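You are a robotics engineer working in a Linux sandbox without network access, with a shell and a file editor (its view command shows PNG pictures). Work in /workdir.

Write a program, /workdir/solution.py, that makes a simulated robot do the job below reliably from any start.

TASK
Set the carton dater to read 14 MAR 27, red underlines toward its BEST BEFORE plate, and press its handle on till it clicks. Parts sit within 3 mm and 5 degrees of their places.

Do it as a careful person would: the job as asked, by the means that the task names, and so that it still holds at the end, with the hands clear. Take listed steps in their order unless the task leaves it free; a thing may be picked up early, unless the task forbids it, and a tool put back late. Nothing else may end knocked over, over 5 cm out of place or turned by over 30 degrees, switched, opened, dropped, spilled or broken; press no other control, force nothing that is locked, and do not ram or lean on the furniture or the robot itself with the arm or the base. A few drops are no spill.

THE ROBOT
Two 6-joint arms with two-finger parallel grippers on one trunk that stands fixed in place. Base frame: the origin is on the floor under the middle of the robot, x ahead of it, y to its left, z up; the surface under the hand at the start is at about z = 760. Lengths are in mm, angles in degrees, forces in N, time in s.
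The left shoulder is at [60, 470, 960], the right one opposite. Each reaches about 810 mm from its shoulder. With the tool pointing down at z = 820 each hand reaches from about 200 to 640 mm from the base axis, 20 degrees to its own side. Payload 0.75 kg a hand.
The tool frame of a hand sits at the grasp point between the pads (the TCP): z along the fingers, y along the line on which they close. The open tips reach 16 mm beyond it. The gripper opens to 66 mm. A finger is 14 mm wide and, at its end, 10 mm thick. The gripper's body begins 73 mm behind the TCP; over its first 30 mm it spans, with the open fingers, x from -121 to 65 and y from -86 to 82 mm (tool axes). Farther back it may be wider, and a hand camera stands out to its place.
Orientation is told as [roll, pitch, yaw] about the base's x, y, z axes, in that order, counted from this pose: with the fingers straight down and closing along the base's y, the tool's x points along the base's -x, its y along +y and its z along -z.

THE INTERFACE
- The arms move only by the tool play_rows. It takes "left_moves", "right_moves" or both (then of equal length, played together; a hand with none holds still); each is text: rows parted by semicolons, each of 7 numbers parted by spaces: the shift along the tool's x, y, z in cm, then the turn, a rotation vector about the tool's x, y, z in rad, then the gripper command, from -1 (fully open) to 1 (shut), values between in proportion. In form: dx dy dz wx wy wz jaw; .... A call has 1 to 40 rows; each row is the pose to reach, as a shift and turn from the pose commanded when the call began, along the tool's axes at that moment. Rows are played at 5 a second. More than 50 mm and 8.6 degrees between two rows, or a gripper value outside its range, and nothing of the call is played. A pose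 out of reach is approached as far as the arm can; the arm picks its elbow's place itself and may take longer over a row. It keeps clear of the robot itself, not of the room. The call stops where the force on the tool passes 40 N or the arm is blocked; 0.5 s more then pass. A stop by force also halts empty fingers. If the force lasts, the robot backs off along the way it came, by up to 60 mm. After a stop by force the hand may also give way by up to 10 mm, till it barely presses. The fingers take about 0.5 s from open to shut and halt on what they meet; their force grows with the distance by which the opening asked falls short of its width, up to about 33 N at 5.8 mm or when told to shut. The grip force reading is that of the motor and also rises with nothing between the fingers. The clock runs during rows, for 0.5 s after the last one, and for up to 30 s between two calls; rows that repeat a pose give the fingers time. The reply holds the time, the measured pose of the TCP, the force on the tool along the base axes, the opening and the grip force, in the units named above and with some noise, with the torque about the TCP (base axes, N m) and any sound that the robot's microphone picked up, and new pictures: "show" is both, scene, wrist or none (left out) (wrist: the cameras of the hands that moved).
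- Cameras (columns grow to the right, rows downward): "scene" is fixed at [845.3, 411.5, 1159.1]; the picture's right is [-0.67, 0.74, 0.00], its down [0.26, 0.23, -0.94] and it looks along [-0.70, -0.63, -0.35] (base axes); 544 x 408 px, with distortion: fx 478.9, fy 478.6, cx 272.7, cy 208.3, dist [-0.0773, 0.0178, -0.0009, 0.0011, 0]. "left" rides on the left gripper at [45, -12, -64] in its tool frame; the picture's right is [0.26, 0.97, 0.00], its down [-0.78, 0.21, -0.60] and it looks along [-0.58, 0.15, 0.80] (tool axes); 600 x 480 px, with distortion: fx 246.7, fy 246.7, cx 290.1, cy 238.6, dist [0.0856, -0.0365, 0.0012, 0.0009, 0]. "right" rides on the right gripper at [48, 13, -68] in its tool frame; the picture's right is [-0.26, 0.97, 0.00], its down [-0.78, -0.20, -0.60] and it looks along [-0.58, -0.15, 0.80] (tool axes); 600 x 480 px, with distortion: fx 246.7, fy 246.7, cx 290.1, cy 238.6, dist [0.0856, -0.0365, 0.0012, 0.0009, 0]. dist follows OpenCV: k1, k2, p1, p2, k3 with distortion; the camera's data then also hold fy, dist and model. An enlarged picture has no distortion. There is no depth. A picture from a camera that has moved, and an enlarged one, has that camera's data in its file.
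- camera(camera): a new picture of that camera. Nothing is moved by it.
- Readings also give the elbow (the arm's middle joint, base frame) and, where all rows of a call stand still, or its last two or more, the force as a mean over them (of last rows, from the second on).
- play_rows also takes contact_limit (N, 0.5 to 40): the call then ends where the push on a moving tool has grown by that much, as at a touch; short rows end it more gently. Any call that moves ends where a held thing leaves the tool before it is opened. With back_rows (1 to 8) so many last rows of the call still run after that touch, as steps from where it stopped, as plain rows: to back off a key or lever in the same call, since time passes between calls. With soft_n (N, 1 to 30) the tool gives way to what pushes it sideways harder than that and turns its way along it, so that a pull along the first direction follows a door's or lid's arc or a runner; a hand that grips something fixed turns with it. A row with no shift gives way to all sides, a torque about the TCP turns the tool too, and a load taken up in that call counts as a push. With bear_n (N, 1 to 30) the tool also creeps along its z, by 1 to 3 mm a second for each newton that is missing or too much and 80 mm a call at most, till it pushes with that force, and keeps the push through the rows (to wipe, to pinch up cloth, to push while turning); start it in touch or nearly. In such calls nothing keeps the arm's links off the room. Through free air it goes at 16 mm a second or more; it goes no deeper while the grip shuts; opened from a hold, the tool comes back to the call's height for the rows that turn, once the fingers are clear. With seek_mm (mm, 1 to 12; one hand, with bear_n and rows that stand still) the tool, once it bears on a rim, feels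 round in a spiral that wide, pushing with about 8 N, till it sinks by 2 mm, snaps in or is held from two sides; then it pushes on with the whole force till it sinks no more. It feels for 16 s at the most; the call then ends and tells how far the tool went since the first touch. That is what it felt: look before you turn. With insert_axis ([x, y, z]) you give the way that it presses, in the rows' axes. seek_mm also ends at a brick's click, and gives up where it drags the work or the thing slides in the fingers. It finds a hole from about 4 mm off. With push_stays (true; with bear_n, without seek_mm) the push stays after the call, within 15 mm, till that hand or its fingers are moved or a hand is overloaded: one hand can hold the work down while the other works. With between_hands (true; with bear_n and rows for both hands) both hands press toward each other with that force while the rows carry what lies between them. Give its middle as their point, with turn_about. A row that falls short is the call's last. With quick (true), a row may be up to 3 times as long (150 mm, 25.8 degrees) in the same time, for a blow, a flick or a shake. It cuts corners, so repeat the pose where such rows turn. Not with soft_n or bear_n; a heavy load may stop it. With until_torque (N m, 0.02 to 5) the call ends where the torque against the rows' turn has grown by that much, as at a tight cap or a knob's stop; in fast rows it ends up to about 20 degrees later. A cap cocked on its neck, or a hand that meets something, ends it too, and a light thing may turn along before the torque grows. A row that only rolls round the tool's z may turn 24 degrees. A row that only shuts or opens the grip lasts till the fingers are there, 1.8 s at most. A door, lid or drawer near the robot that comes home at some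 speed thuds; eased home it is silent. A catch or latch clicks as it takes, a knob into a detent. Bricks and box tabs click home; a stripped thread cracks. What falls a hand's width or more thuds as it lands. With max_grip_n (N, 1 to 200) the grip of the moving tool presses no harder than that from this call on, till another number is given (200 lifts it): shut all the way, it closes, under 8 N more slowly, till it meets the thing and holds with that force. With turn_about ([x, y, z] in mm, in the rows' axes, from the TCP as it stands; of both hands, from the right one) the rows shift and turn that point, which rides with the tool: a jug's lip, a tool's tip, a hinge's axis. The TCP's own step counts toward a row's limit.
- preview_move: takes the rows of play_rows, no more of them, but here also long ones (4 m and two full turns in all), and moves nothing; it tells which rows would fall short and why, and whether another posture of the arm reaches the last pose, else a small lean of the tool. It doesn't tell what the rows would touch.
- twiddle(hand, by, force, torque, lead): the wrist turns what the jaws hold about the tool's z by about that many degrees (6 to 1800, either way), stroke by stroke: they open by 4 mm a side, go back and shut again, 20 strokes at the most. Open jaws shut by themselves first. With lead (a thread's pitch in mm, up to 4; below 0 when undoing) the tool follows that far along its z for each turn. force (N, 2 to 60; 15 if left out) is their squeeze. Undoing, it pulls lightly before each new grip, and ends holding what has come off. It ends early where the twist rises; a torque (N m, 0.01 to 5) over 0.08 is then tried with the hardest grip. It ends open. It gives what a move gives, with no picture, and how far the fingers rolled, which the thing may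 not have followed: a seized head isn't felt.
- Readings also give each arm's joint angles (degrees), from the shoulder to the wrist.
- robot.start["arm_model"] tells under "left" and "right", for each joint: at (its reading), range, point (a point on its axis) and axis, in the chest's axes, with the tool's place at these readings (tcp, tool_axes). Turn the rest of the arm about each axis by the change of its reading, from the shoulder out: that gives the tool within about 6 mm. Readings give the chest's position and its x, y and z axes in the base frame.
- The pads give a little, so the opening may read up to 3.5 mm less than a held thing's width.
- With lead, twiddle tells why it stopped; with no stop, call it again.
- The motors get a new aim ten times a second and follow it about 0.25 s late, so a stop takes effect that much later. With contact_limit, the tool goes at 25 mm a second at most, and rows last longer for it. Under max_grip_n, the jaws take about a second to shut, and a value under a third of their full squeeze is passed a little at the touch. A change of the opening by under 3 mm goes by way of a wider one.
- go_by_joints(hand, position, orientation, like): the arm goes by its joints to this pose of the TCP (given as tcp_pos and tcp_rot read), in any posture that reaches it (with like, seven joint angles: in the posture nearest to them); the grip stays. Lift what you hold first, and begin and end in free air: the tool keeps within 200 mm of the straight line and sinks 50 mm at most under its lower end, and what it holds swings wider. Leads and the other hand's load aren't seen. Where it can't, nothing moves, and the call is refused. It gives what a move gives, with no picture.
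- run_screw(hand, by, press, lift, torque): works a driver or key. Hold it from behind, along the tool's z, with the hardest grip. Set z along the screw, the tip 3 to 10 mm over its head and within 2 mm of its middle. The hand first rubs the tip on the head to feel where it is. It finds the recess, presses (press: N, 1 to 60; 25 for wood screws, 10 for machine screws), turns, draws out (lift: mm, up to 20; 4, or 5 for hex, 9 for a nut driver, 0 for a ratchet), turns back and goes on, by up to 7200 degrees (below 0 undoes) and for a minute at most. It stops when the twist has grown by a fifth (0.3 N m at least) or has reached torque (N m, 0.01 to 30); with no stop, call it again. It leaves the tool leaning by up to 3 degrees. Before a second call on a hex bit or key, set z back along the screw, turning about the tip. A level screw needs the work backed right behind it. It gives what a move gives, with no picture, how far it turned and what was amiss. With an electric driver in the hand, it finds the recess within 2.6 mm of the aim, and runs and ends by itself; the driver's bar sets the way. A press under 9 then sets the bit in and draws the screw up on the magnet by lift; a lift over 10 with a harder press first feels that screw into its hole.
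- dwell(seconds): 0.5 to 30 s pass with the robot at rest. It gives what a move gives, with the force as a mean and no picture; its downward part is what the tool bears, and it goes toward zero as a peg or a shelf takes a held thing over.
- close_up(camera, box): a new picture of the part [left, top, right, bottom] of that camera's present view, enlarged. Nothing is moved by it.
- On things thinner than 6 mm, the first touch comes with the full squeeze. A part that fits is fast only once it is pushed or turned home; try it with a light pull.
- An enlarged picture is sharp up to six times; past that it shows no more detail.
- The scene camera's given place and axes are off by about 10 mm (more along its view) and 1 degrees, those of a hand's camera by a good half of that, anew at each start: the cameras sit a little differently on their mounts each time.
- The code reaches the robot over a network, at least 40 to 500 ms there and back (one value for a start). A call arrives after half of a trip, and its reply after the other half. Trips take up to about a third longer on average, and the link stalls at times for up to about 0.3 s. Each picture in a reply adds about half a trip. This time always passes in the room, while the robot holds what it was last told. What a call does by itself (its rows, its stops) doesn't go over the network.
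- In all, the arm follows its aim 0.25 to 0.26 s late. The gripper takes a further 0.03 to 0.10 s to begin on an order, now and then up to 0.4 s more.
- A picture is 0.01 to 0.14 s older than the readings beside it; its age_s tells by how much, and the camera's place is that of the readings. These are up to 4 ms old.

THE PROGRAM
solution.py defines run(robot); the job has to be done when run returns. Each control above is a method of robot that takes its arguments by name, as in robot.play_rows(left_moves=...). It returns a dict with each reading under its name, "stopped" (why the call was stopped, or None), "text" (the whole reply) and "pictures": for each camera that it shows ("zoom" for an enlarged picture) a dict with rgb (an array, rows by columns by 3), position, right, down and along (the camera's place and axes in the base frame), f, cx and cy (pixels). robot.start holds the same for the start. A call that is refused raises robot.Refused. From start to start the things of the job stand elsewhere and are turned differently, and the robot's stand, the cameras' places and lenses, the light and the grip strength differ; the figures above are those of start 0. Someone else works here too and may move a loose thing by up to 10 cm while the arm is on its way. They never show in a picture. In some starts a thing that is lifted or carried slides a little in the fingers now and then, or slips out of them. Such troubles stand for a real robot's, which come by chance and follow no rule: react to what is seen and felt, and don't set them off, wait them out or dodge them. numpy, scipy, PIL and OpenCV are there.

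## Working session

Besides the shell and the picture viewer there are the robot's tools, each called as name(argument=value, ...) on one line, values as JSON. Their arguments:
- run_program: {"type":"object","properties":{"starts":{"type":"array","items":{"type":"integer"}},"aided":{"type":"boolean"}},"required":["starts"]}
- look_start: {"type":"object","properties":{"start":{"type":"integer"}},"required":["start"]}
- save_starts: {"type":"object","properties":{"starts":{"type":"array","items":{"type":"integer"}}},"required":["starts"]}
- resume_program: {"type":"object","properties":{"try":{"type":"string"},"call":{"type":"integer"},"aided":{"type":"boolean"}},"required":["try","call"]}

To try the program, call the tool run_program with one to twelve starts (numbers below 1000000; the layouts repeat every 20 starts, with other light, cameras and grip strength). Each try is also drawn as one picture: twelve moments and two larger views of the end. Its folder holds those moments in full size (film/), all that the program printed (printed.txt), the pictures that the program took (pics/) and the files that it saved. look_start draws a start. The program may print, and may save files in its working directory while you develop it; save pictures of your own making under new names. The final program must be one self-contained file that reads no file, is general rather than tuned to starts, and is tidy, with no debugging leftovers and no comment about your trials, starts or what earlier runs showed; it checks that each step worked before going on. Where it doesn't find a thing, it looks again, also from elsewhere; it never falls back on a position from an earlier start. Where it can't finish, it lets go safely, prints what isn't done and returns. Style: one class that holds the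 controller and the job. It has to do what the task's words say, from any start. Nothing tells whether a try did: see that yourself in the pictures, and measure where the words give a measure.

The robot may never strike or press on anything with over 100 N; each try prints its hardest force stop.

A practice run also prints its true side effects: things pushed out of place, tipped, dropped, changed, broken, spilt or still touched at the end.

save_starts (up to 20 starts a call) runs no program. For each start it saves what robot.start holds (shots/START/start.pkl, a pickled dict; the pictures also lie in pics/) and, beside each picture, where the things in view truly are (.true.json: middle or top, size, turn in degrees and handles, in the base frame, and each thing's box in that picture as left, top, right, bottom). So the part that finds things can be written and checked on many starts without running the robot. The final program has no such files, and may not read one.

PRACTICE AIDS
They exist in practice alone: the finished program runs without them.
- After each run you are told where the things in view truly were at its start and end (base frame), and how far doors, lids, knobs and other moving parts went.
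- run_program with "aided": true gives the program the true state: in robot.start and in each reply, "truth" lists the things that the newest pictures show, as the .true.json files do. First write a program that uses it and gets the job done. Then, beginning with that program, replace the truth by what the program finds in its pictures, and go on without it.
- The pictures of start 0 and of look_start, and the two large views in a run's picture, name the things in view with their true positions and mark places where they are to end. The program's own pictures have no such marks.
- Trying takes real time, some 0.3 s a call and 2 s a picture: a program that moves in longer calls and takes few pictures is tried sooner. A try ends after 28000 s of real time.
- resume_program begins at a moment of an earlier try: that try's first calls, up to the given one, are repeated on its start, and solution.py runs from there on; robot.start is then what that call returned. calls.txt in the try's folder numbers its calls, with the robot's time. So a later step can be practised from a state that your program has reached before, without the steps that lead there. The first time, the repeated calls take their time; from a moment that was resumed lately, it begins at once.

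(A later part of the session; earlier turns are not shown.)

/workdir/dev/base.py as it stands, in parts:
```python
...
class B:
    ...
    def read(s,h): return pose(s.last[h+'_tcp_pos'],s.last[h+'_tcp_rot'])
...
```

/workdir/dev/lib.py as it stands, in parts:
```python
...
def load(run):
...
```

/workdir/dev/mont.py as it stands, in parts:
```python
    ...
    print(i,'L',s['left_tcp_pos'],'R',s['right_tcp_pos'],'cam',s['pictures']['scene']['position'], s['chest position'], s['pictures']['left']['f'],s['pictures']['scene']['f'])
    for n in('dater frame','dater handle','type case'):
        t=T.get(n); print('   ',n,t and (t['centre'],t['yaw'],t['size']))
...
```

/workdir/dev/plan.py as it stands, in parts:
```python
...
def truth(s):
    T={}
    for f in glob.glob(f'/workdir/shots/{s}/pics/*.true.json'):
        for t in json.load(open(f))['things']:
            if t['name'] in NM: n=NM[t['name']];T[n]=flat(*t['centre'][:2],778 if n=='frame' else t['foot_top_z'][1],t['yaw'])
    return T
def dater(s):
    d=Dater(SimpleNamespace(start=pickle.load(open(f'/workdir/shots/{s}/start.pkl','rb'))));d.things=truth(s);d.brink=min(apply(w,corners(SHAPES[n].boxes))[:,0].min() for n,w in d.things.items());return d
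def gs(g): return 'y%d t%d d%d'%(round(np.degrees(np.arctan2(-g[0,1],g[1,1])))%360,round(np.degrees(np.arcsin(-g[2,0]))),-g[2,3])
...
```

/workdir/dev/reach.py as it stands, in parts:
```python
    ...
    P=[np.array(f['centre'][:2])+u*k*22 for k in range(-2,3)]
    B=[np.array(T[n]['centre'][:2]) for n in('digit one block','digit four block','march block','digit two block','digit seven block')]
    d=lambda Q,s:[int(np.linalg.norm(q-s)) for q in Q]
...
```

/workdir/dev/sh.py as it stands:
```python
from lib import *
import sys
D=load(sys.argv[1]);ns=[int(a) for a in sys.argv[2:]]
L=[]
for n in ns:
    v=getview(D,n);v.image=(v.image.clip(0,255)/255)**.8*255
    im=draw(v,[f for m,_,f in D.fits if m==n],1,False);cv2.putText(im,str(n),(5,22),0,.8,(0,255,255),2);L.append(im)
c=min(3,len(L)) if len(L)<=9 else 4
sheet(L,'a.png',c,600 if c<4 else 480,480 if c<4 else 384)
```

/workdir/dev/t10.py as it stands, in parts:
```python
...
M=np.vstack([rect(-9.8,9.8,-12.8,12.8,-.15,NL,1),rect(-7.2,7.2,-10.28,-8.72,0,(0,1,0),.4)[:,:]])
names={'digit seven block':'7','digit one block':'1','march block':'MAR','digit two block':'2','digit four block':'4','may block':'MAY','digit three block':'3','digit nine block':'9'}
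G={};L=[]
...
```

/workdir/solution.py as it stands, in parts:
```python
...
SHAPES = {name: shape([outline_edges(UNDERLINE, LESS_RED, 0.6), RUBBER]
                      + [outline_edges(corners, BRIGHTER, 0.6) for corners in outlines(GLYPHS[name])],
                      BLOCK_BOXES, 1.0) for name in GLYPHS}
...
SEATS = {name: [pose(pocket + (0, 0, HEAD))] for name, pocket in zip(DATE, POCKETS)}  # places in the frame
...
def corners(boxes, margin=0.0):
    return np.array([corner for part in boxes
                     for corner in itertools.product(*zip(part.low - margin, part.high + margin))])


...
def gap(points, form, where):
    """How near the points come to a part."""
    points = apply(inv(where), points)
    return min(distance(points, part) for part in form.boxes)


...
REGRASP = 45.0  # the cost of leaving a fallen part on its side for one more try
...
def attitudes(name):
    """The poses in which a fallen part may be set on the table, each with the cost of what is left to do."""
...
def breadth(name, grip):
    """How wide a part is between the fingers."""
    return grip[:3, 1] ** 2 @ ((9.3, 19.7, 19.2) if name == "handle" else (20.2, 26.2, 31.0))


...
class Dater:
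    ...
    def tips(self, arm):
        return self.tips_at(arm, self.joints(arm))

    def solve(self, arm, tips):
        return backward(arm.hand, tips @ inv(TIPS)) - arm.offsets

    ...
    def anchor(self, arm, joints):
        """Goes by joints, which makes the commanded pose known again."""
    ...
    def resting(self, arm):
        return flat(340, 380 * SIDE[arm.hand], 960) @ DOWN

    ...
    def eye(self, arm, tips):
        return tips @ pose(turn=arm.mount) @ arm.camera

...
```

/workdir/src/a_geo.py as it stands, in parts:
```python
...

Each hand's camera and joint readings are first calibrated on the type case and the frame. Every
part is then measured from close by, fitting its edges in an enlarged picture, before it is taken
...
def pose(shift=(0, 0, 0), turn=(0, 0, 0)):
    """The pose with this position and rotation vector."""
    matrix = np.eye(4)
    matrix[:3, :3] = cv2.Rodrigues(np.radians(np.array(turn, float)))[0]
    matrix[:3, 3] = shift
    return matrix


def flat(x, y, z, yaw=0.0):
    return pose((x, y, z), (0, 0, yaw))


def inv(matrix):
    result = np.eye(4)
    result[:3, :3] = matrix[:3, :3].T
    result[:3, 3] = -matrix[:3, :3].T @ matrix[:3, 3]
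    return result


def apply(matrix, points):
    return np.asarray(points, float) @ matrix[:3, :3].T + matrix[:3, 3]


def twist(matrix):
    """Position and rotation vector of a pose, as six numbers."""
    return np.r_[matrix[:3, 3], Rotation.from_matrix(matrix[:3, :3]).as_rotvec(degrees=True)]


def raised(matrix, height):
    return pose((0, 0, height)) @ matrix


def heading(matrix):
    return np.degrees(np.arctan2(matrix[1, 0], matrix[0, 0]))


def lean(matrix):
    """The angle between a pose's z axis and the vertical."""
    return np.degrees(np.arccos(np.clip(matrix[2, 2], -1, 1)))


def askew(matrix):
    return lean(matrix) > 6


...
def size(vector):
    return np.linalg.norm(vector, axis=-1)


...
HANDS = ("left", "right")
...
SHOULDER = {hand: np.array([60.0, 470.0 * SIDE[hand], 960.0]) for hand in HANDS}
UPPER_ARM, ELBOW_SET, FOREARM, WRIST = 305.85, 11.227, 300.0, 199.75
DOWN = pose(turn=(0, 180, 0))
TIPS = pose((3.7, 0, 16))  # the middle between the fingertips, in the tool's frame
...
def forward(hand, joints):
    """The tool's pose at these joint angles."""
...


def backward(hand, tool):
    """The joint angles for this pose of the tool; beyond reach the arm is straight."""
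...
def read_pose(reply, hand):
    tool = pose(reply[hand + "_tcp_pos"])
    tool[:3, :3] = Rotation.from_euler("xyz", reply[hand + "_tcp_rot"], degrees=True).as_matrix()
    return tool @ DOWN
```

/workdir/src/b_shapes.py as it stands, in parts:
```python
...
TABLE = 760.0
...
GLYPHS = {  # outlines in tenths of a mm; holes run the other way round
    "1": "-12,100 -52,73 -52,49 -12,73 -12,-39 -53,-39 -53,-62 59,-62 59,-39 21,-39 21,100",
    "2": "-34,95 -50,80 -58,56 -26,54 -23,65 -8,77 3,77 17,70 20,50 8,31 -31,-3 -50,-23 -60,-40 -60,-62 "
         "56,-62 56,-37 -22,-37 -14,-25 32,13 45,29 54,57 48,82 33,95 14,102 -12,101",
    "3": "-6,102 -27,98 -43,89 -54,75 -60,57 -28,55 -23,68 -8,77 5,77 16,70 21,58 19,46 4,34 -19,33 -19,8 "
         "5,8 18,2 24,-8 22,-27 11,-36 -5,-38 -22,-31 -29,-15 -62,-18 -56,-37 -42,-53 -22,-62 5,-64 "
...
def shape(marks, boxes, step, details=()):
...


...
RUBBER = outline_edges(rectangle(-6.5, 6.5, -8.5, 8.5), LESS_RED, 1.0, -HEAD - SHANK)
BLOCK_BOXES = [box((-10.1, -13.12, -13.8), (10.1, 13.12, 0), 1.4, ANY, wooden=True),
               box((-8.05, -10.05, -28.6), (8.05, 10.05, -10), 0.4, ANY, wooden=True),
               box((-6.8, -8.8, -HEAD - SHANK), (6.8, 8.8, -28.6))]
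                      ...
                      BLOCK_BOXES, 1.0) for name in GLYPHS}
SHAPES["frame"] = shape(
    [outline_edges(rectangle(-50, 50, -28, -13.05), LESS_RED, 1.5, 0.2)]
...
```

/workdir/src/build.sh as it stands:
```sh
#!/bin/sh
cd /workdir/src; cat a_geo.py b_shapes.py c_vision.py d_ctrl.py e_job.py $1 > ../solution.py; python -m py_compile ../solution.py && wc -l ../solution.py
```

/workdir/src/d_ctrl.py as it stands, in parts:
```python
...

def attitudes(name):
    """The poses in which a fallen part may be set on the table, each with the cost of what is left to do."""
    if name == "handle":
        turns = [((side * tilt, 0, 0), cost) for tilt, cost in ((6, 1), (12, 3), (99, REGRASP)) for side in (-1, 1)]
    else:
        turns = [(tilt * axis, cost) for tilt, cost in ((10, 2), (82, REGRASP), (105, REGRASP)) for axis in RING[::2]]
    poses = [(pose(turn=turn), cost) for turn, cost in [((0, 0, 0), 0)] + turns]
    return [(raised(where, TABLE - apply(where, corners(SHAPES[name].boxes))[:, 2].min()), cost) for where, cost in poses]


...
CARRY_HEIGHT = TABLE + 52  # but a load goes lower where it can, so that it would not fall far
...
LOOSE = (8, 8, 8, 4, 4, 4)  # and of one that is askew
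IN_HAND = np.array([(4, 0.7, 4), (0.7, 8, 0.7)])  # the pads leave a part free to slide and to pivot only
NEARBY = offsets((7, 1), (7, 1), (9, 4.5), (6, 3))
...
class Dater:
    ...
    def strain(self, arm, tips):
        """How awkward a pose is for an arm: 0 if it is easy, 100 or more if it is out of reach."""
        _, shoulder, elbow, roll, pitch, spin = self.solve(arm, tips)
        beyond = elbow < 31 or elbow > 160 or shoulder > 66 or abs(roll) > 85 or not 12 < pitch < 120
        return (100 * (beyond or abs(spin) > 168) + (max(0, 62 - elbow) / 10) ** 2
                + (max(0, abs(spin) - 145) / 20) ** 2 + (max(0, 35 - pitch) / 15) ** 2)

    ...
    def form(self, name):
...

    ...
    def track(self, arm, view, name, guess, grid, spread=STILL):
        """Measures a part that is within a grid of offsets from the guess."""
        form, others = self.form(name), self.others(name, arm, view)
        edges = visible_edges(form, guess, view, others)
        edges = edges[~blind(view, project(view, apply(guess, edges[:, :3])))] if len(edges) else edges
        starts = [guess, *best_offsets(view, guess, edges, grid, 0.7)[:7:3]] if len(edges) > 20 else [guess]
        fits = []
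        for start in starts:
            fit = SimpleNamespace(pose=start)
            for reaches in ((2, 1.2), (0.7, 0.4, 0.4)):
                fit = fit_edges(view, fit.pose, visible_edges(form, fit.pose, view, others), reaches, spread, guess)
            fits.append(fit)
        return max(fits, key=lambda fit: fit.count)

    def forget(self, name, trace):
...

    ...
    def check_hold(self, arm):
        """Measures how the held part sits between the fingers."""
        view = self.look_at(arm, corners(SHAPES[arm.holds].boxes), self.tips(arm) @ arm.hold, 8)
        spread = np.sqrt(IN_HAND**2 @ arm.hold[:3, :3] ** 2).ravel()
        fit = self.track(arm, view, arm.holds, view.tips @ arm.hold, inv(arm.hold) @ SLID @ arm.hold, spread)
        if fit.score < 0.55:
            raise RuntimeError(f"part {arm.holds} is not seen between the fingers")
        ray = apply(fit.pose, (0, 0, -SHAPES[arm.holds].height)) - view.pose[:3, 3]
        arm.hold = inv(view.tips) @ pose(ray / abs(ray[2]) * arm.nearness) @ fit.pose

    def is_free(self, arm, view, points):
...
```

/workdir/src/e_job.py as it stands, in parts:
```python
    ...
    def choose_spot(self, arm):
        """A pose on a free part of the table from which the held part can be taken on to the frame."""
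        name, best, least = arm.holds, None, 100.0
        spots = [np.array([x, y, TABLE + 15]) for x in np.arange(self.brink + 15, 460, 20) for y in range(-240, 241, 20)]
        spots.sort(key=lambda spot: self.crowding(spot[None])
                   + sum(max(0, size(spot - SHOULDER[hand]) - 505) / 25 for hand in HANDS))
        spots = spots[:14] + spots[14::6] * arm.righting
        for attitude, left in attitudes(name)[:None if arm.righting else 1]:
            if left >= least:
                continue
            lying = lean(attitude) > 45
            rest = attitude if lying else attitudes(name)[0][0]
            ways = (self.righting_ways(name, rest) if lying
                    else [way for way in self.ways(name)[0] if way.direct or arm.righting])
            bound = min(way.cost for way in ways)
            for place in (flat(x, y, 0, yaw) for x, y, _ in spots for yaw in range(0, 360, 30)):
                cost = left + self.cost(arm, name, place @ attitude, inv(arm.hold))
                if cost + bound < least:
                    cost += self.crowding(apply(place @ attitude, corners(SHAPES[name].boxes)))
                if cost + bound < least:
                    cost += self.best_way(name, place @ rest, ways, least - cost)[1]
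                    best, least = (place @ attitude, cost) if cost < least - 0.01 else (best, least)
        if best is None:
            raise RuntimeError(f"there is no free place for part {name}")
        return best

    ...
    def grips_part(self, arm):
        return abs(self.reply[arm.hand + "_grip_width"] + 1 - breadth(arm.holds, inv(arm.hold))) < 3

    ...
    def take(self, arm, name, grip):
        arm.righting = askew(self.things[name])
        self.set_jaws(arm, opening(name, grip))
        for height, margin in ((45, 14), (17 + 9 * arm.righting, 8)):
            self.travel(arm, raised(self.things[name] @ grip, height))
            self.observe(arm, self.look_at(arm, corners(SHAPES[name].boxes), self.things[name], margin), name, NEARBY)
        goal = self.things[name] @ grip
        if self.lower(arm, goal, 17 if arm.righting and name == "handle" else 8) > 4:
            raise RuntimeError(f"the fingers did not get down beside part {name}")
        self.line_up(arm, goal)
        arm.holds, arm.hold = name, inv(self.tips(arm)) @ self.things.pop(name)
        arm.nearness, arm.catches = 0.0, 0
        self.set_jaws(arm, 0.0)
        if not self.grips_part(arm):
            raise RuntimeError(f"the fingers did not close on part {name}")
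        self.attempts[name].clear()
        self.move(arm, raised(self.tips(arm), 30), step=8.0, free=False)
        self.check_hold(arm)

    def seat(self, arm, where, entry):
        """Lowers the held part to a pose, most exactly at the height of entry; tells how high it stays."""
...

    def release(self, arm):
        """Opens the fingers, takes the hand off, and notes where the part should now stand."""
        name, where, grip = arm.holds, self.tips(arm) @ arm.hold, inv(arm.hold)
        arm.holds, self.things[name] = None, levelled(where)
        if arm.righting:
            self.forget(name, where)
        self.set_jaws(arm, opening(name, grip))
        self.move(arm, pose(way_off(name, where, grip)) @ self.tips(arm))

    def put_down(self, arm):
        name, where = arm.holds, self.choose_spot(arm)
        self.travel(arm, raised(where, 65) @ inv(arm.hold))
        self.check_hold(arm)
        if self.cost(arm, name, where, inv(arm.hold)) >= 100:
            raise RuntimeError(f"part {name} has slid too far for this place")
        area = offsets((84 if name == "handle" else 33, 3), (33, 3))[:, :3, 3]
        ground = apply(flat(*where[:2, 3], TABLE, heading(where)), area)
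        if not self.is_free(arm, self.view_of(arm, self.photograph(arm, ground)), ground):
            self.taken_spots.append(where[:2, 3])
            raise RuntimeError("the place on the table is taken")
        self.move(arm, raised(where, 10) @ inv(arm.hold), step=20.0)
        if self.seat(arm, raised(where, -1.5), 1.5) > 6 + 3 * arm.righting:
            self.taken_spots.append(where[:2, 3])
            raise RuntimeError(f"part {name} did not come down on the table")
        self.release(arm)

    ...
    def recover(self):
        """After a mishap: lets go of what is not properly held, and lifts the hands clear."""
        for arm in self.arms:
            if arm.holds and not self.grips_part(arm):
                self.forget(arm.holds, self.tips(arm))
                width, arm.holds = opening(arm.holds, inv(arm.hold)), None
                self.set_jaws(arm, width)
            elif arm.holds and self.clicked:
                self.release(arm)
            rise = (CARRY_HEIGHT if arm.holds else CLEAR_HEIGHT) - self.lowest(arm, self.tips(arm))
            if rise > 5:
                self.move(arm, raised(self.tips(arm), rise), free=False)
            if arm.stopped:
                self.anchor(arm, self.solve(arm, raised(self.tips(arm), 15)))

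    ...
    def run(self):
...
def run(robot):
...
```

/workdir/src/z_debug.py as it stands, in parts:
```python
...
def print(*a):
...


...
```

```bash
cd /workdir/src; python - <<'E'
def sub(f,a,b):
    s=open(f).read(); assert s.count(a)==1,(f,a); open(f,'w').write(s.replace(a,b))
sub('e_job.py',"spots = spots[:14] + spots[14::6] * arm.righting","spots = spots[:14] + (spots[14::6] if arm.righting else [])")
sub('a_geo.py',"    return lean(matrix) > 6","    return bool(lean(matrix) > 6)")
E
./build.sh "z_debug.py t_slip.py"; cd ../dev; cat > mock.py <<'E'
# control-flow smoke test of ../solution.py with ideal arms and truth instead of vision
import sys,pickle,json,glob,os
src=open('/workdir/solution.py').read();exec(src)
NM={'dater frame':'frame','dater handle':'handle','type case':'case','march block':'MAR','may block':'MAY','digit one block':'1','digit two block':'2','digit three block':'3','digit four block':'4','digit seven block':'7','digit nine block':'9'}
s=int(sys.argv[1]);W={}
for f in glob.glob(f'/workdir/shots/{s}/pics/*.true.json'):
    for t in json.load(open(f))['things']:
        if t['name'] in NM: n=NM[t['name']];W[n]=flat(*t['centre'][:2],778 if n=='frame' else t['foot_top_z'][1],t['yaw'])
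class R:
    class Refused(Exception): pass
    def __init__(r):
        r.start=pickle.load(open(f'/workdir/shots/{s}/start.pkl','rb'));r.st=dict(r.start);r.cmd={h:read_pose(r.start,h) for h in HANDS};r.held={};r.n=0
    def set(r,h,tool):
        r.cmd[h]=tool;q=backward(h,tool);q=q+[0,size((tool[:3,3]-SHOULDER[h])[:2])/310,.35,0,0,0];t=forward(h,q)
        r.st[h+'_tcp_pos']=t[:3,3];r.st[h+'_tcp_rot']=Rotation.from_matrix((t@DOWN)[:3,:3]).as_euler('xyz',degrees=True);return t@TIPS
    def rep(r): r.n+=1;return dict(r.st,text='',stopped=None)
    def go_by_joints(r,hand,position,orientation,like):
        r.set(hand,read_pose({hand+'_tcp_pos':position,hand+'_tcp_rot':orientation},hand));return r.rep()
    def play_rows(r,show,**k):
        (key,text),=k.items();h=key[:-6];o=r.cmd[h];last=np.eye(4);r.st['heard']=None
        for row in text.split(';'):
            v=np.array(row.split(),float);P=pose(v[:3]*10,np.degrees(v[3:6]));d=twist(inv(last)@P);last=P
            if size(d[:3])>50 or size(d[3:])>8.6 or abs(v[6])>1: raise r.Refused(str(d))
            t=r.set(h,o@P);w=33*(1-v[6]);r.st['clock']+=.2
            if h not in r.held and w<1:
                n=min((n for n in W if n not in('frame','case')),key=lambda n:gap(t[None,:3,3],SHAPES[n],W[n]))
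                if gap(t[None,:3,3],SHAPES[n],W[n])<2: r.held[h]=(n,inv(t)@W[n])
            if h in r.held:
                n,H=r.held[h];W[n]=t@H
                if n=='handle' and size(W[n][:3,3]-(W['frame']@SEATS[n][0])[:3,3])<3: r.st['heard']='snap'
                if w>1:
                    del r.held[h];seat=min((W['frame']@x for x in SEATS[n]),key=lambda p:size(twist(inv(p)@W[n])))
                    if size(seat[:2,3]-W[n][:2,3])<3: W[n]=seat
                    else:
                        a=min((a for a,c in attitudes(n) if c!=REGRASP or lean(a)<100 if lean(a)<1 or lean(a)>45),key=lambda a:size(a[2,:3]-W[n][2,:3])+.5*(lean(a)<1 and lean(W[n])>30)*2)
                        W[n]=flat(*W[n][:2,3],0,heading(W[n]))@a
                else: w=breadth(n,inv(H))-1
            r.st[h+'_grip_width']=w
        return r.rep()
    def close_up(r,camera,box): return dict(pictures=dict(zoom=dict(hand=camera)))
C=Dater
def cal(self):
    for a in self.arms: self.anchor(a,self.solve(a,raised(self.resting(a),40)))
    self.things={k:W[k] for k in('frame','case')};self.brink=min(apply(W[n],corners(SHAPES[n].boxes))[:,0].min() for n in('frame','case','handle'));self.traces={n:W[n][:3,3] for n in SEATS}
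C.calibrate=cal
C.view_of=lambda self,arm,p:SimpleNamespace(tips=self.tips(arm),pose=self.eye(arm,self.tips(arm)),n=0)
C.track=lambda self,arm,view,name,guess,*a:SimpleNamespace(pose=W[name],score=1.0*(size(W[name][:3,3]-guess[:3,3])<12))
C.is_free=lambda *a:True
def scan(self,arm,view):
    for n in W:
        if n not in self.fitted+[a.holds for a in self.arms]: self.things[n]=W[n]
C.scan=scan;C.seek_fallen=lambda *a:None
reads=lambda *a:True
os.chdir('/tmp');r=R();run(r);sys.stdout.write('calls %d clock %d\n'%(r.n,r.st['clock']))
E
export OMP_NUM_THREADS=1 OPENBLAS_NUM_THREADS=1; (timeout 280 python mock.py 18 > o1.txt 2>&1 &); time timeout 280 python mock.py 10 2>&1 | tail -20; sleep 5; tail -20 o1.txt
```

```text
1645 ../solution.py
   TEXT 459.59999999998246 [''] None None
   TEXT 460.7999999999824 [''] None None
   TEXT 461.59999999998234 [''] None None
   TEXT 462.3999999999823 [''] None None
   TEXT 463.19999999998225 [''] None None
   TEXT 463.7999999999822 [''] None None
   TEXT 465.5999999999821 [''] None None
   TEXT 469.7999999999819 [''] None None
   TEXT 470.7999999999818 [''] None None
   TEXT 471.5999999999818 [''] None None
   TEXT 472.39999999998173 [''] None None
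   TEXT 473.1999999999817 [''] 'snap' None
   TEXT 473.99999999998164 [''] None None
   TEXT 474.7999999999816 [''] None None
   TEXT 475.39999999998156 [''] None None
   TEXT 476.99999999998147 [''] None None
   TEXT 477.7999999999814 [''] None None
   TEXT 482.9999999999811 [''] None None
The dater reads 14 MAR 27 and its handle has clicked on.
calls 308 clock 482
   TEXT 438.99999999998363 [''] None None
   TEXT 440.19999999998356 [''] None None
   TEXT 440.9999999999835 [''] None None
   TEXT 441.79999999998347 [''] None None
   TEXT 442.5999999999834 [''] None None
   TEXT 443.1999999999834 [''] None None
   TEXT 444.9999999999833 [''] None None
   TEXT 453.5999999999828 [''] None None
   TEXT 454.59999999998274 [''] None None
   TEXT 455.3999999999827 [''] None None
   TEXT 456.19999999998265 [''] None None
   TEXT 456.9999999999826 [''] 'snap' None
   TEXT 457.79999999998256 [''] None None
   TEXT 458.5999999999825 [''] None None
   TEXT 459.1999999999825 [''] None None
   TEXT 460.7999999999824 [''] None None
   TEXT 461.59999999998234 [''] None None
   TEXT 467.999999999982 [''] None None
The dater reads 14 MAR 27 and its handle has clicked on.
calls 283 clock 467
real	0m58.447s
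user	0m57.015s
sys	0m0.195s
```

```bash
cd /workdir/dev; sed -i "s/dict(r.st,text='',/dict(r.st,text='clock',/" mock.py; grep -v TEXT o1.txt
```

```text
Trouble: injected slip of 7 at [337.12  47.94 790.15]
Trouble: injected slip of 2 at [291.27   9.46 866.05]
Trouble: injected slip of MAR at [296.68  25.51 866.06]
Trouble: injected slip of 4 at [298.52  15.12 866.03]
Trouble: injected slip of 1 at [331.6   53.27 790.16]
Trouble: injected slip of handle at [353.57  -1.32 825.99]
The dater reads 14 MAR 27 and its handle has clicked on.
calls 283 clock 467
```

run_program(starts=[10,18])

```text
start 10: the program ran to its end; ended at 547 s after 205 calls; force stops 0; side effects: type is still touched; picture: runs/020_start10/film.png
truly, at the start (base frame, mm): dater frame middle [423.0, -90.0, 774.0], turned -78.0 degrees; digit seven block middle [332.0, 251.0, 781.0], turned -59.0 degrees; digit one block middle [374.0, 179.0, 781.0], turned -59.0 degrees; march block middle [385.0, 283.0, 781.0], turned -59.0 degrees; digit two block middle [406.0, 247.0, 781.0], turned -59.0 degrees; digit four block middle [449.0, 174.0, 781.0], turned -59.0 degrees; dater handle middle [343.0, -272.0, 794.0], turned -29.0 degrees; may block middle [353.0, 215.0, 781.0], turned -59.0 degrees; digit three block middle [396.0, 143.0, 781.0], turned -59.0 degrees; digit nine block middle [428.0, 210.0, 781.0], turned -59.0 degrees; type case middle [390.0, 213.0, 767.0], turned -59.0 degrees; sealed nutmeg pouch middle [575.0, -135.0, 767.0]; teacup middle [570.0, 150.0, 791.0], turned 60.0 degrees; waybill sticker middle [575.0, -320.0, 761.0], turned -94.0 degrees; label backing card middle [575.0, -320.0, 760.0], turned -94.0 degrees; teacup middle [580.0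, 30.0, 791.0], turned -70.0 degrees
truly, at the end (base frame, mm): dater frame middle [422.0, -90.0, 774.0], turned -78.0 degrees; digit seven block middle [438.0, -131.0, 777.0], turned -78.0 degrees; digit one block middle [374.0, 179.0, 781.0], turned -59.0 degrees; march block middle [385.0, 283.0, 781.0], turned -59.0 degrees; digit two block middle [301.0, 4.0, 842.0], turned 118.0 degrees; digit four block middle [449.0, 174.0, 781.0], turned -59.0 degrees; dater handle middle [343.0, -272.0, 794.0], turned -29.0 degrees; digit three block middle [396.0, 143.0, 781.0], turned -59.0 degrees; may block middle [353.0, 215.0, 781.0], turned -59.0 degrees; type case middle [390.0, 213.0, 767.0], turned -59.0 degrees; digit nine block middle [428.0, 211.0, 781.0], turned -59.0 degrees; teacup middle [580.0, 30.0, 791.0], turned -70.0 degrees; teacup middle [570.0, 150.0, 791.0], turned 60.0 degrees; sealed nutmeg pouch middle [575.0, -135.0, 767.0]; waybill sticker middle [575.0, -320.0, 761.0], turned -94.0 degrees; label backing card middle [575.0, -320.0, 760.0], turned -94.0 degrees
Trouble: injected slip of 7 at [331.46  36.56 789.89]
Trouble: injected slip of 2 at [350.28 138.79 833.55]
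Trouble: part 2 is not seen between the fingers
Trouble: part 2 has slid too far for this place
Trouble: there is no free place for part 2
Trouble: there is no free place for part 2
Trouble: there is no free place for part 2
Trouble: there is no free place for part 2
Trouble: there is no free place for part 2
Trouble: there is no free place for part 2
Trouble: there is no free place for part 2
Giving up: too much has gone wrong
Not done: not seen to sit in the frame: 1, 4, MAR, 2, handle.

start 18: the program ran to its end; ended at 1006 s after 309 calls; force stops 0; side effects: type mar is still touched; picture: runs/020_start18/film.png
truly, at the start (base frame, mm): dater frame middle [375.0, -170.0, 774.0], turned 73.0 degrees; digit seven block middle [323.0, 243.0, 781.0], turned -107.0 degrees; digit one block middle [299.0, 163.0, 781.0], turned -107.0 degrees; march block middle [382.0, 226.0, 781.0], turned -107.0 degrees; digit two block middle [371.0, 185.0, 781.0], turned -107.0 degrees; digit four block middle [347.0, 105.0, 781.0], turned -107.0 degrees; dater handle middle [404.0, 0.0, 794.0], turned -176.0 degrees; digit nine block middle [359.0, 145.0, 781.0], turned -107.0 degrees; digit three block middle [287.0, 122.0, 781.0], turned -107.0 degrees; may block middle [311.0, 203.0, 781.0], turned -107.0 degrees; type case middle [335.0, 174.0, 767.0], turned -107.0 degrees; sealed nutmeg pouch middle [575.0, -135.0, 767.0]; teacup middle [570.0, 150.0, 791.0], turned 60.0 degrees; teacup middle [580.0, 30.0, 791.0], turned -70.0 degrees; thank-you card middle [560.0, 290.0, 761.0], turned -95.0 degrees; waybill sticker middle [575.0, -320.0, 761.0], turned -94.0 degrees
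truly, at the end (base frame, mm): dater frame middle [374.0, -170.0, 774.0], turned 73.0 degrees; digit seven block middle [382.0, -126.0, 777.0], turned 73.0 degrees; digit one block middle [299.0, 163.0, 781.0], turned -106.0 degrees; march block middle [465.0, 99.0, 831.0], turned -175.0 degrees; digit two block middle [375.0, -147.0, 777.0], turned 73.0 degrees; digit four block middle [347.0, 106.0, 781.0], turned -106.0 degrees; dater handle middle [445.0, 32.0, 794.0], turned -176.0 degrees; teacup middle [570.0, 150.0, 791.0], turned 60.0 degrees; digit nine block middle [358.0, 146.0, 781.0], turned -106.0 degrees; teacup middle [580.0, 30.0, 791.0], turned -70.0 degrees; type case middle [334.0, 175.0, 767.0], turned -106.0 degrees; digit three block middle [287.0, 123.0, 781.0], turned -106.0 degrees; may block middle [310.0, 204.0, 781.0], turned -106.0 degrees; teaspoon middle [660.0, 120.0, 767.0], turned -85.0 degrees; thank-you card middle [560.0, 290.0, 761.0], turned -95.0 degrees; sealed nutmeg pouch middle [575.0, -135.0, 767.0]
Trouble: injected slip of 7 at [330.44  57.61 790.03]
   TEXT 306.0 ["left hand out of reach, approached as far as the arm can: row 1 (row 1: the arm would meet the robot's body; short by 19.0 mm and 2.0 degrees)"] None None
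   TEXT 309.9 ["left hand out of reach, approached as far as the arm can: row 1 (row 1: the arm would meet the robot's body; short by 3.0 mm and 0.0 degrees)"] None None
   TEXT 310.8 ["left hand out of reach, approached as far as the arm can: row 1 (row 1: the arm would meet the robot's body; short by 15.0 mm and 1.0 degrees)"] None None
Trouble: part 7 did not come down on the table
   TEXT 347.0 ["left hand out of reach, approached as far as the arm can: row 1 (row 1: the arm would meet the robot's body; short by 4.0 mm and 0.0 degrees)"] None None
   TEXT 347.9 ["left hand out of reach, approached as far as the arm can: row 1 (row 1: the arm would meet the robot's body; short by 11.0 mm and 1.0 degrees)"] None None
   TEXT 348.8 ["left hand out of reach, approached as far as the arm can: row 1 (row 1: the arm would meet the robot's body; short by 13.0 mm and 2.0 degrees)"] None None
   TEXT 349.7 ["left hand out of reach, approached as far as the arm can: row 1 (row 1: the arm would meet the robot's body; short by 11.0 mm and 1.0 degrees)"] None None
Trouble: injected slip of 2 at [279.5   49.95 830.26]
Trouble: injected slip of MAR at [272.59  38.6  832.89]
Trouble: part MAR is not seen between the fingers
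Trouble: part MAR is not seen between the fingers
Trouble: part MAR is not seen between the fingers
Trouble: part MAR is not seen between the fingers
Trouble: part MAR is not seen between the fingers
Trouble: part MAR is not seen between the fingers
Trouble: part MAR is not seen between the fingers
Trouble: part MAR is not seen between the fingers
Trouble: part MAR is not seen between the fingers
Giving up: too much has gone wrong
Not done: not seen to sit in the frame: 1, 4, MAR, handle.
```

```bash
cd /workdir; F='   nd\|   mv\|recover\|choose_spot\|TEXT'; grep -n "injected slip of 2" -A110 runs/020_start10/log.txt | grep -v "$F\|track [134-9M]" | cut -c1-165 | head -32; echo; grep -n "injected slip of MAR" -A90 runs/020_start18/log.txt | grep -v "$F\|track [1-9]\|track MAY" | cut -c1-165 | head -26; grep "left_joint\|>> seat" runs/020_start18/log.txt | head -2 | cut -c1-200
```

```text
196:Trouble: injected slip of 2 at [350.28 138.79 833.55]
199-425.8 >> search ['2']
206-430.2 >> seek_fallen ['left', '.', '2']
207-  pic 49 fallen 2 score 0.86 n 232 lean 180 at [353.28  67.92 759.39]
208-430.2 >> take ['left', '2', array([  0.  ,   0.5 ,  -7.87,  23.51,  23.51, -87.75])]
210-  pic 50 track 2 score 0.94 n 198 moved [ 0.79  0.18 -0.01  0.24  1.11 -0.09] at [353.74  67.27 759.41] -41.5 lean 178.7
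212-  pic 51 track 2 score 0.88 n 249 moved [-0.2  -0.26 -0.13  0.22 -0.05 -0.2 ] at [353.74  67.6  759.71] -41.3 lean 178.7
213-449.6 >> lower ['left', array([ 353.23,   67.28,  767.57, -148.74,  -67.89,  -41.34]), '.']
221-   -> 1.4544485355597772
229-  pic 52 track 2 score 0.60 n 75 moved [-0.64 -1.5  -3.02  2.15  0.39  0.42] at [353.77  67.4  787.38] -41.6 lean 177.3
230-473.6 >> put_down ['left']
233-  pic 53 track 2 score 0.46 n 65 moved [ 0.24 -1.73 -6.97  8.42 -0.03  0.11] at [292.04   2.95 837.99] -59.9 lean 113.6
234-Trouble: part 2 is not seen between the fingers
236-496.5 >> put_down ['left']
239-  pic 54 track 2 score 0.55 n 77 moved [ 0.07 -0.64 -6.85  6.03 -0.29  0.17] at [292.18   2.61 838.4 ] -60.1 lean 111.1
240-Trouble: part 2 has slid too far for this place
242-515.0 >> put_down ['left']
244-Trouble: there is no free place for part 2
246-515.0 >> put_down ['left']
248-Trouble: there is no free place for part 2
250-515.0 >> put_down ['left']
252-Trouble: there is no free place for part 2
254-515.0 >> put_down ['left']
256-Trouble: there is no free place for part 2
258-515.0 >> put_down ['left']
260-Trouble: there is no free place for part 2
262-515.0 >> put_down ['left']
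264-Trouble: there is no free place for part 2
266-515.0 >> put_down ['left']
268-Trouble: there is no free place for part 2
270-Giving up: too much has gone wrong
272-515.0 >> put_down ['left']

310:Trouble: injected slip of MAR at [272.59  38.6  832.89]
313-630.8 >> search ['MAR']
317-636.4 >> seek_fallen ['left', '.', 'MAR']
318-  pic 65 fallen MAR score 0.95 n 263 lean 90 at [309.92  56.21 769.77]
319-636.4 >> take ['left', 'MAR', array([ -3.,   0.,  -7.,  -0., -90.,  -0.])]
321-  pic 66 track MAR score 0.62 n 224 moved [ 2.88  0.76 -0.23  0.38  0.65  0.61] at [309.59  55.51 772.66] -162.1 lean 89.2
323-  pic 67 track MAR score 0.58 n 207 moved [ 1.45 -0.44  0.83  0.27 -0.51 -0.59] at [310.45  55.83 774.13] 133.4 lean 89.7
324-656.2 >> lower ['left', array([303.51,  56.66, 771.09, 179.43, -10.74,   0.41]), '.']
329-   -> 0.36803235916909216
333-  pic 68 track MAR score 0.51 n 161 moved [-0.5   0.26  0.14 -0.58 -0.66 -0.4 ] at [309.32  55.05 801.42] 22.2 lean 90.7
334-Trouble: part MAR is not seen between the fingers
337-672.8 >> put_down ['left']
340-  pic 69 track MAR score 0.47 n 151 moved [-0.38  0.12  0.22 -0.19 -0.76 -0.25] at [442.26 101.04 839.39] -1.5 lean 83.1
341-Trouble: part MAR is not seen between the fingers
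343-708.4 >> put_down ['left']
346-  pic 70 track MAR score 0.50 n 158 moved [-0.29  0.1   0.26 -0.1  -0.68 -0.23] at [442.3  100.4  838.86] -2.5 lean 82.9
347-Trouble: part MAR is not seen between the fingers
349-739.3 >> put_down ['left']
352-  pic 71 track MAR score 0.49 n 156 moved [-0.31  0.09  0.24  0.01 -0.67 -0.18] at [443.21 100.33 837.43] -1.4 lean 82.9
353-Trouble: part MAR is not seen between the fingers
355-766.4 >> put_down ['left']
358-  pic 72 track MAR score 0.49 n 155 moved [-0.34  0.07  0.23  0.08 -0.69 -0.09] at [442.19 100.54 834.88] -0.5 lean 82.8
359-Trouble: part MAR is not seen between the fingers
361-792.0 >> put_down ['left']
364-  pic 73 track MAR score 0.47 n 150 moved [-0.36  0.06  0.21  0.15 -0.69 -0.08] at [441.59 101.68 835.29] -1.2 lean 82.9
365-Trouble: part MAR is not seen between the fingers
303.6 >> seat ['left', array([261.76, -60.  , 790.21,  13.08,  -3.5 , 149.5 ]), '.']
334.1 >> seat ['left', array([261.76,  20.  , 790.21,  15.69,  -0.  , 179.32]), '.']
```

```bash
cd /workdir/dev; python sh.py 020_start10 51 52 53; cp a.png b.png; python sh.py 020_start18 67 68 69; python - <<'E'
import cv2,numpy as np
a=cv2.imread('a.png');b=cv2.imread('b.png');cv2.imwrite('a.png',cv2.resize(np.vstack([b,a]),None,fx=.85,fy=.85,interpolation=cv2.INTER_AREA))
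E
grep -n "injected slip of 7" -A120 ../runs/020_start10/log.txt | grep -v '   nd\|   mv\|recover\|choose_spot\|TEXT\|track [1-69M]' | cut -c1-150 | head -22
```

```text
77:Trouble: injected slip of 7 at [331.46  36.56 789.89]
80-215.7 >> search ['7']
83-223.7 >> seek_fallen ['left', '.', '7']
84-  pic 28 fallen 7 score 0.96 n 366 lean 83 at [299.99  39.63 772.1 ]
85-223.7 >> take ['left', '7', array([  -1.93,    0.  ,   -9.3 ,   -0.  , -140.  ,   -0.  ])]
87-  pic 29 track 7 score 0.98 n 305 moved [-1.   -0.19  0.08 -0.   -0.5  -0.32] at [299.77  39.46 771.12] -5.6 lean 83.9
89-  pic 30 track 7 score 0.99 n 303 moved [-0.01 -0.02  0.01 -0.01  0.11  0.04] at [299.75  39.45 771.11] -5.3 lean 83.7
90-244.0 >> lower ['left', array([308.72,  38.36, 768.18,   8.03, 136.07,  -3.45]), '.']
101-   -> -1.546702615529398
103-  pic 31 track 7 score 0.96 n 213 moved [ 0.2   1.35 -1.01  0.59 -0.47  0.57] at [301.21  40.03 799.62] -0.1 lean 84.0
104-263.6 >> put_down ['left']
107-  pic 32 track 7 score 0.99 n 199 moved [ 0.12 -0.    0.22  0.21  0.14 -0.02] at [285.78   0.58 856.48] 60.1 lean 10.1
109-286.2 >> seat ['left', array([284.85,   0.  , 790.21,   5.24,  -9.07,  59.84]), '.']
110-286.2 >> lower ['left', array([ 283.95,   -2.04,  780.82,   75.02, -129.85,   23.6 ]), '.', '.', '.']
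122-   -> 0.031156097338794098
123-   -> 0.031156097338794098
124-302.4 >> release ['left']
126-306.1 >> search ['7']
129-  pic 34 track 7 score 0.96 n 256 moved [ 1.41  0.09 -4.38  0.01 -0.15  1.63] at [288.14   4.6  791.62] 60.2 lean 0.2
130-317.3 >> seek_fallen ['right', '.', '7']
131-  pic 35 fallen 7 score 0.94 n 250 lean 0 at [288.2    4.68 791.37]
132-317.3 >> take ['right', '7', array([  0.,   0., -10.,   0., 180.,   0.])]
```

View /workdir/dev/a.png

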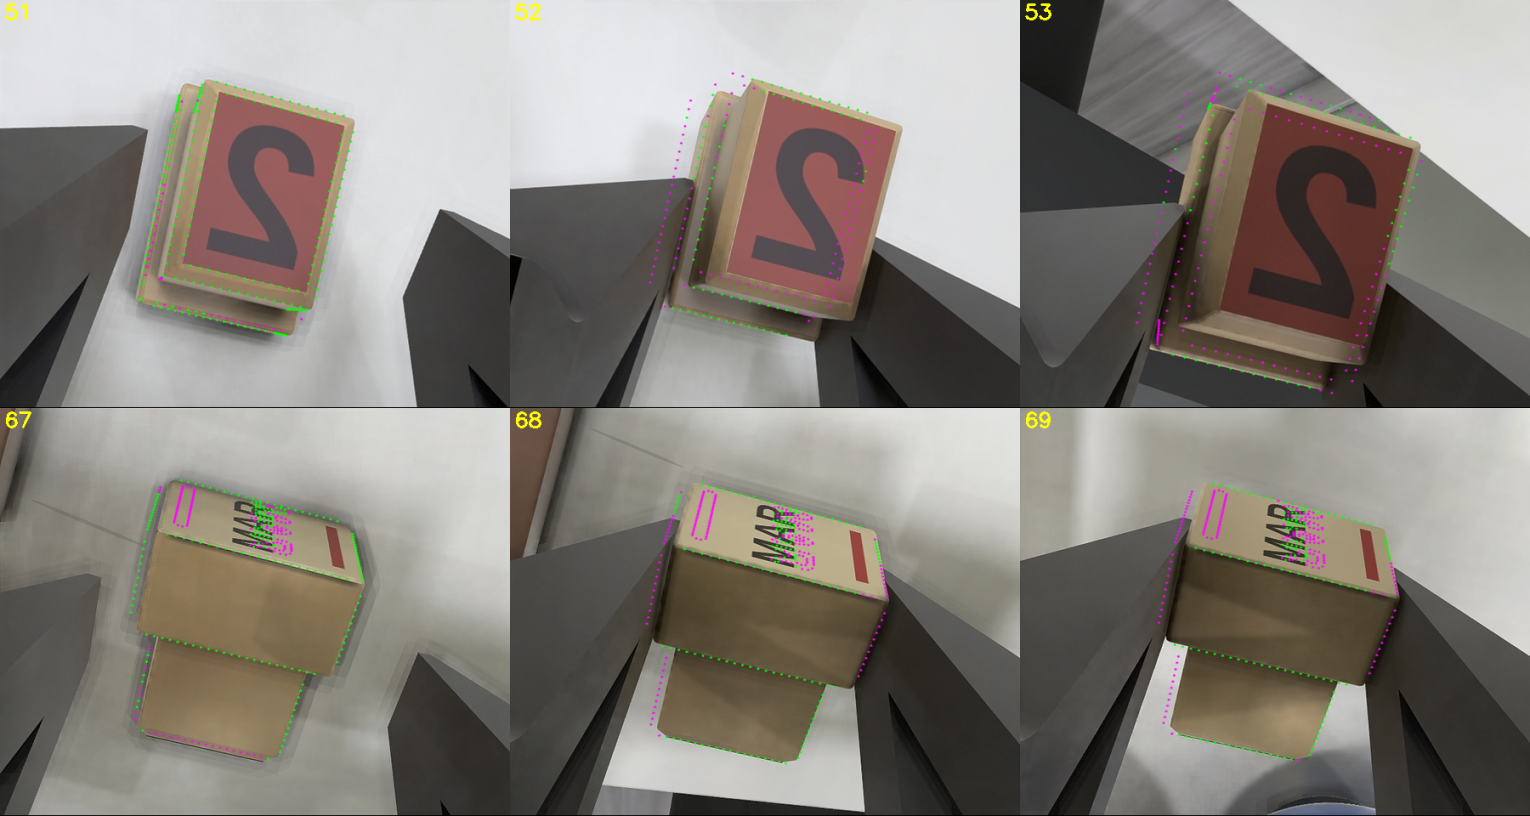

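```bash
cd /workdir/dev; cat > t49.py <<'E'
from lib import *
for r in ('014_start0','014_start2','014_start3','016_start4','016_start7','020_start10','020_start18'):
    D=pickle.load(open(f'/workdir/runs/{r}/dbg.pkl','rb'));V={v['n']:v for v in D['views']};out={'left':[],'right':[]};last=None
    for n,name,f in D['fits']:
        v=V[n]
        if v['holds']==name and V[n-1]['holds']!=name:
            c=(0,0,-7)
            H=inv(v['tips'])@f.pose;k=np.argmax(abs(H[1,:3]));ang=H[[0,2],k]*np.sign(H[1,k])*57.3
            out[v['hand']].append('%.1f>%.1f(%.1f,%.1f)'%(apply(v['hold'],c)[1],apply(H,c)[1],*ang))
    for h in out: print(r,h[0],' '.join(out[h][:7]))
E
python t49.py; grep -n "track handle\|>> take\|>> search" ../runs/020_start18/log.txt | cut -c1-60 | head -5;  python - <<'E'
import pickle,numpy as np
D=pickle.load(open('/workdir/runs/020_start18/dbg.pkl','rb'));l=None
for v in D['views']:
    h=v['things'].get('handle')
    if h is not None and (l is None or np.abs(h-l).max()>3): print(v['n'],v['clock'],h[:3,3].round());l=h
E
```

```text
014_start0 l -0.0>0.1(0.3,-0.5) -1.4>0.1(0.1,-0.5) 0.2>0.2(0.0,-0.8)
014_start0 r 0.4>-0.1(0.0,0.3) 0.2>-0.1(0.2,0.1) 0.2>-0.1(0.2,0.3) 0.5>0.1(0.2,-0.2) -0.3>0.0(-0.3,-0.1) -0.1>-0.0(-0.1,0.5)
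014_start2 l -0.2>0.1(0.1,-1.0) 0.0>0.0(0.2,-0.6) -0.3>0.1(0.1,-1.3) 0.3>0.0(0.5,-0.9) 0.2>0.0(0.6,-1.3)
014_start2 r -0.2>0.2(-0.1,0.0) 0.3>0.2(-0.2,-0.2) -0.2>0.2(-0.5,-0.2) 0.3>0.2(-0.4,0.1) 0.3>0.2(-0.6,-0.0) -0.2>-0.0(-0.3,-0.6)
014_start3 l 0.4>0.1(-0.2,0.4) 0.3>0.1(-0.1,0.6) 0.6>0.0(-0.3,-0.9) -0.3>0.1(-0.3,0.6) -0.2>0.1(-0.3,-1.5)
014_start3 r -0.3>0.3(-0.3,-0.5)
016_start4 l -0.5>0.3(-0.0,-0.8) -1.5>0.2(1.1,0.7) -0.9>0.3(-0.2,-0.5) -0.6>0.3(-0.5,-0.5) 0.2>0.3(-0.4,-0.5)
016_start4 r 0.0>0.1(0.0,1.0) -0.0>0.2(0.0,0.6)
016_start7 l 0.6>0.4(-0.1,-0.3) -0.5>0.4(-1.4,-1.0) 0.0>0.2(0.5,-0.9) -0.6>0.2(-0.1,-0.9) 0.0>0.2(0.0,-1.1)
016_start7 r -0.2>-0.2(-0.3,0.0) -0.6>-0.0(-0.6,0.7) -0.7>-0.1(0.2,0.7) -0.4>-0.1(0.1,0.1) -0.2>-0.0(-0.0,0.2)
020_start10 l -0.1>0.1(0.1,-0.4) -1.3>0.2(0.1,-0.8) -0.3>0.1(0.1,-0.7) -1.0>-1.7(-0.1,-0.6)
020_start10 r 0.3>0.1(0.0,-0.1)
020_start18 l 0.6>0.1(1.7,0.8) -0.9>0.3(0.1,0.5) 1.2>0.2(-0.1,-0.8) -0.1>0.2(-0.1,-0.6) -0.7>-0.5(-0.5,-1.5)
020_start18 r 0.6>-0.2(1.0,1.5) -1.0>-0.0(0.7,0.4)
45:150.9 >> search ['handle']
48:168.9 >> search ['MAR']
59:178.8 >> take ['left', '7', array([  0.,   0., -10.,   0.
82:226.1 >> search ['7']
90:234.4 >> take ['left', '7', array([  -1.5,    0. ,   -9.6
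3 12.1 [396.  -4. 826.]
6 29.6 [395.   1. 826.]
7 41.8 [398.  -2. 827.]
23 178.8 [398.   2. 827.]
```

```bash
cd /workdir/src; python - <<'E'
def sub(f,a,b):
    s=open(f).read(); assert s.count(a)==1,(f,a); open(f,'w').write(s.replace(a,b))
sub('b_shapes.py','''SHAPES["frame"] = shape(''','''BLANK = shape([RUBBER], BLOCK_BOXES, 1.0)  # a fallen block, whose glyph may be either way round
SHAPES["frame"] = shape(''')
f='d_ctrl.py'
sub(f,'''        form, others = self.form(name), self.others(name, arm, view)
        edges''','''        form = BLANK if arm.righting and name in GLYPHS else self.form(name)
        others = self.others(name, arm, view)
        edges''')
sub(f,'''        beyond = elbow < 31 or elbow > 160 or shoulder > 66 or abs(roll) > 85 or not 12 < pitch < 120
        return (100 * (beyond or abs(spin) > 168) + (max(0, 62 - elbow) / 10) ** 2
''','''        within = 31 < elbow < 160 and shoulder < 66 and abs(roll) < 85 and 12 < pitch < 120 and abs(spin) < 168
        off_trunk = size(apply(tips @ inv(TIPS), (0, 0, -WRIST))[:2]) > 200
        return (100 * (not (within and off_trunk)) + (max(0, 62 - elbow) / 10) ** 2
''')
sub(f,'''        if fit.score < 0.55:
            raise RuntimeError(f"part {arm.holds} is not seen between the fingers")
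        ray = apply(fit.pose, (0, 0, -SHAPES[arm.holds].height)) - view.pose[:3, 3]
        arm.hold = inv(view.tips) @ pose(ray / abs(ray[2]) * arm.nearness) @ fit.pose
''','''        if fit.score > 0.55:
            ray = apply(fit.pose, (0, 0, -SHAPES[arm.holds].height)) - view.pose[:3, 3]
            arm.hold = inv(view.tips) @ pose(ray / abs(ray[2]) * arm.nearness) @ fit.pose
        elif not arm.righting:
            arm.righting = True
            raise RuntimeError(f"part {arm.holds} is not seen to sit well between the fingers")
''')
sub(f,'''        """Measures how the held part sits between the fingers."""''','''        """Measures how the held part sits between the fingers; if that fails, it is to be set down anew."""''')
sub(f,"IN_HAND = np.array([(4, 0.7, 4), (0.7, 8, 0.7)])","IN_HAND = np.array([(4, 0.5, 4), (0.7, 8, 0.7)])")
sub(f,'''def attitudes(name):
    """The poses in which a fallen part may be set on the table, each with the cost of what is left to do."""
''','''def on_table(name, turned):
    """The pose in which a part, turned like this, touches the table over the origin."""
    where = pose(-turned[:3, 3]) @ turned
    return raised(where, TABLE - apply(where, corners(SHAPES[name].boxes))[:, 2].min())


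def attitudes(name):
    """The poses in which a fallen part may be set on the table, each with the cost of what is left to do."""
''')
sub(f,'''    poses = [(pose(turn=turn), cost) for turn, cost in [((0, 0, 0), 0)] + turns]
    return [(raised(where, TABLE - apply(where, corners(SHAPES[name].boxes))[:, 2].min()), cost) for where, cost in poses]
''','''    return [(on_table(name, pose(turn=turn)), cost) for turn, cost in [((0, 0, 0), 0)] + turns]
''')
f='e_job.py'
sub(f,'''        for attitude, left in attitudes(name)[:None if arm.righting else 1]:
            if left >= least:
                continue
            lying = lean(attitude) > 45
            rest = attitude if lying else attitudes(name)[0][0]
''','''        ends = attitudes(name) + [(on_table(name, DOWN @ arm.hold), REGRASP + 15)]
        for attitude, left in ends if arm.righting else ends[:1]:
            if left >= least:
                continue
            lying = lean(attitude) > 45
            rest = attitude if lying else ends[0][0]
''')
sub(f,'''            bound = min(way.cost for way in ways)
''','''            bound, most = min(way.cost for way in ways), 30 if lying else 100
''')
sub(f,"place @ rest, ways, least - cost)[1]","place @ rest, ways, min(most, least - cost))[1]")
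sub(f,'''        arm.holds, arm.hold = name, inv(self.tips(arm)) @ self.things.pop(name)
''','''        x, _, z, _, pivot, _ = twist(inv(self.tips(arm)) @ self.things.pop(name) @ grip)
        arm.holds, arm.hold = name, pose((x, 0, z), (0, pivot, 0)) @ inv(grip)  # closing centres the part
''')
sub(f,'''        if arm.righting:
            self.forget(name, where)
        self.set_jaws''','''        if arm.righting:
            arm.righting = False
            self.forget(name, where)
        self.set_jaws''')
sub(f,"1.5) > 6 + 3 * arm.righting:","1.5) > 6 and not arm.righting:")
sub(f,'''            rise = (CARRY_HEIGHT''','''            arm.righting &= arm.holds is not None
            rise = (CARRY_HEIGHT''')
E
./build.sh "z_debug.py t_slip.py"; cd ../dev; sed -n '/def choose_spot/,/return best/p' ../src/e_job.py; export OMP_NUM_THREADS=1 OPENBLAS_NUM_THREADS=1; (timeout 280 python mock.py 18 > o1.txt 2>&1 &); time timeout 280 python mock.py 10 2>&1 | tail -20; sleep 5; tail -20 o1.txt
```

```text
1659 ../solution.py
    def choose_spot(self, arm):
        """A pose on a free part of the table from which the held part can be taken on to the frame."""
        name, best, least = arm.holds, None, 100.0
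        spots = [np.array([x, y, TABLE + 15]) for x in np.arange(self.brink + 15, 460, 20) for y in range(-240, 241, 20)]
        spots.sort(key=lambda spot: self.crowding(spot[None])
                   + sum(max(0, size(spot - SHOULDER[hand]) - 505) / 25 for hand in HANDS))
        spots = spots[:14] + (spots[14::6] if arm.righting else [])
        ends = attitudes(name) + [(on_table(name, DOWN @ arm.hold), REGRASP + 15)]
        for attitude, left in ends if arm.righting else ends[:1]:
            if left >= least:
                continue
            lying = lean(attitude) > 45
            rest = attitude if lying else ends[0][0]
            ways = (self.righting_ways(name, rest) if lying
                    else [way for way in self.ways(name)[0] if way.direct or arm.righting])
            bound, most = min(way.cost for way in ways), 30 if lying else 100
            for place in (flat(x, y, 0, yaw) for x, y, _ in spots for yaw in range(0, 360, 30)):
                cost = left + self.cost(arm, name, place @ attitude, inv(arm.hold))
                if cost + bound < least:
                    cost += self.crowding(apply(place @ attitude, corners(SHAPES[name].boxes)))
                if cost + bound < least:
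                    cost += self.best_way(name, place @ rest, ways, min(most, least - cost))[1]
                    best, least = (place @ attitude, cost) if cost < least - 0.01 else (best, least)
        if best is None:
            raise RuntimeError(f"there is no free place for part {name}")
        return best
Trouble: injected slip of 7 at [344.98  57.98 790.1 ]
Trouble: injected slip of 2 at [319.77  76.56 833.01]
Trouble: injected slip of MAR at [392.97 212.62 836.6 ]
Trouble: injected slip of 4 at [442.09 106.76 836.2 ]
Trouble: injected slip of 1 at [411.37  55.31 825.33]
Trouble: injected slip of handle at [ 380.   -257.14  821.76]
The dater reads 14 MAR 27 and its handle has clicked on.
calls 309 clock 485
Trouble: injected slip of 7 at [337.12  47.94 790.15]
Trouble: injected slip of 2 at [331.43  97.87 866.07]
Trouble: part 2 cannot be taken where it is
Trouble: part 2 cannot be taken where it is
Trouble: injected slip of MAR at [315.46  69.64 866.07]
Trouble: injected slip of 4 at [294.24 -33.52 870.06]
Trouble: injected slip of 1 at [331.6   53.26 790.16]
Trouble: injected slip of handle at [353.56  -1.32 826.  ]
The dater reads 14 MAR 27 and its handle has clicked on.
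calls 297 clock 481
real	0m49.350s
user	0m48.558s
sys	0m0.148s
```

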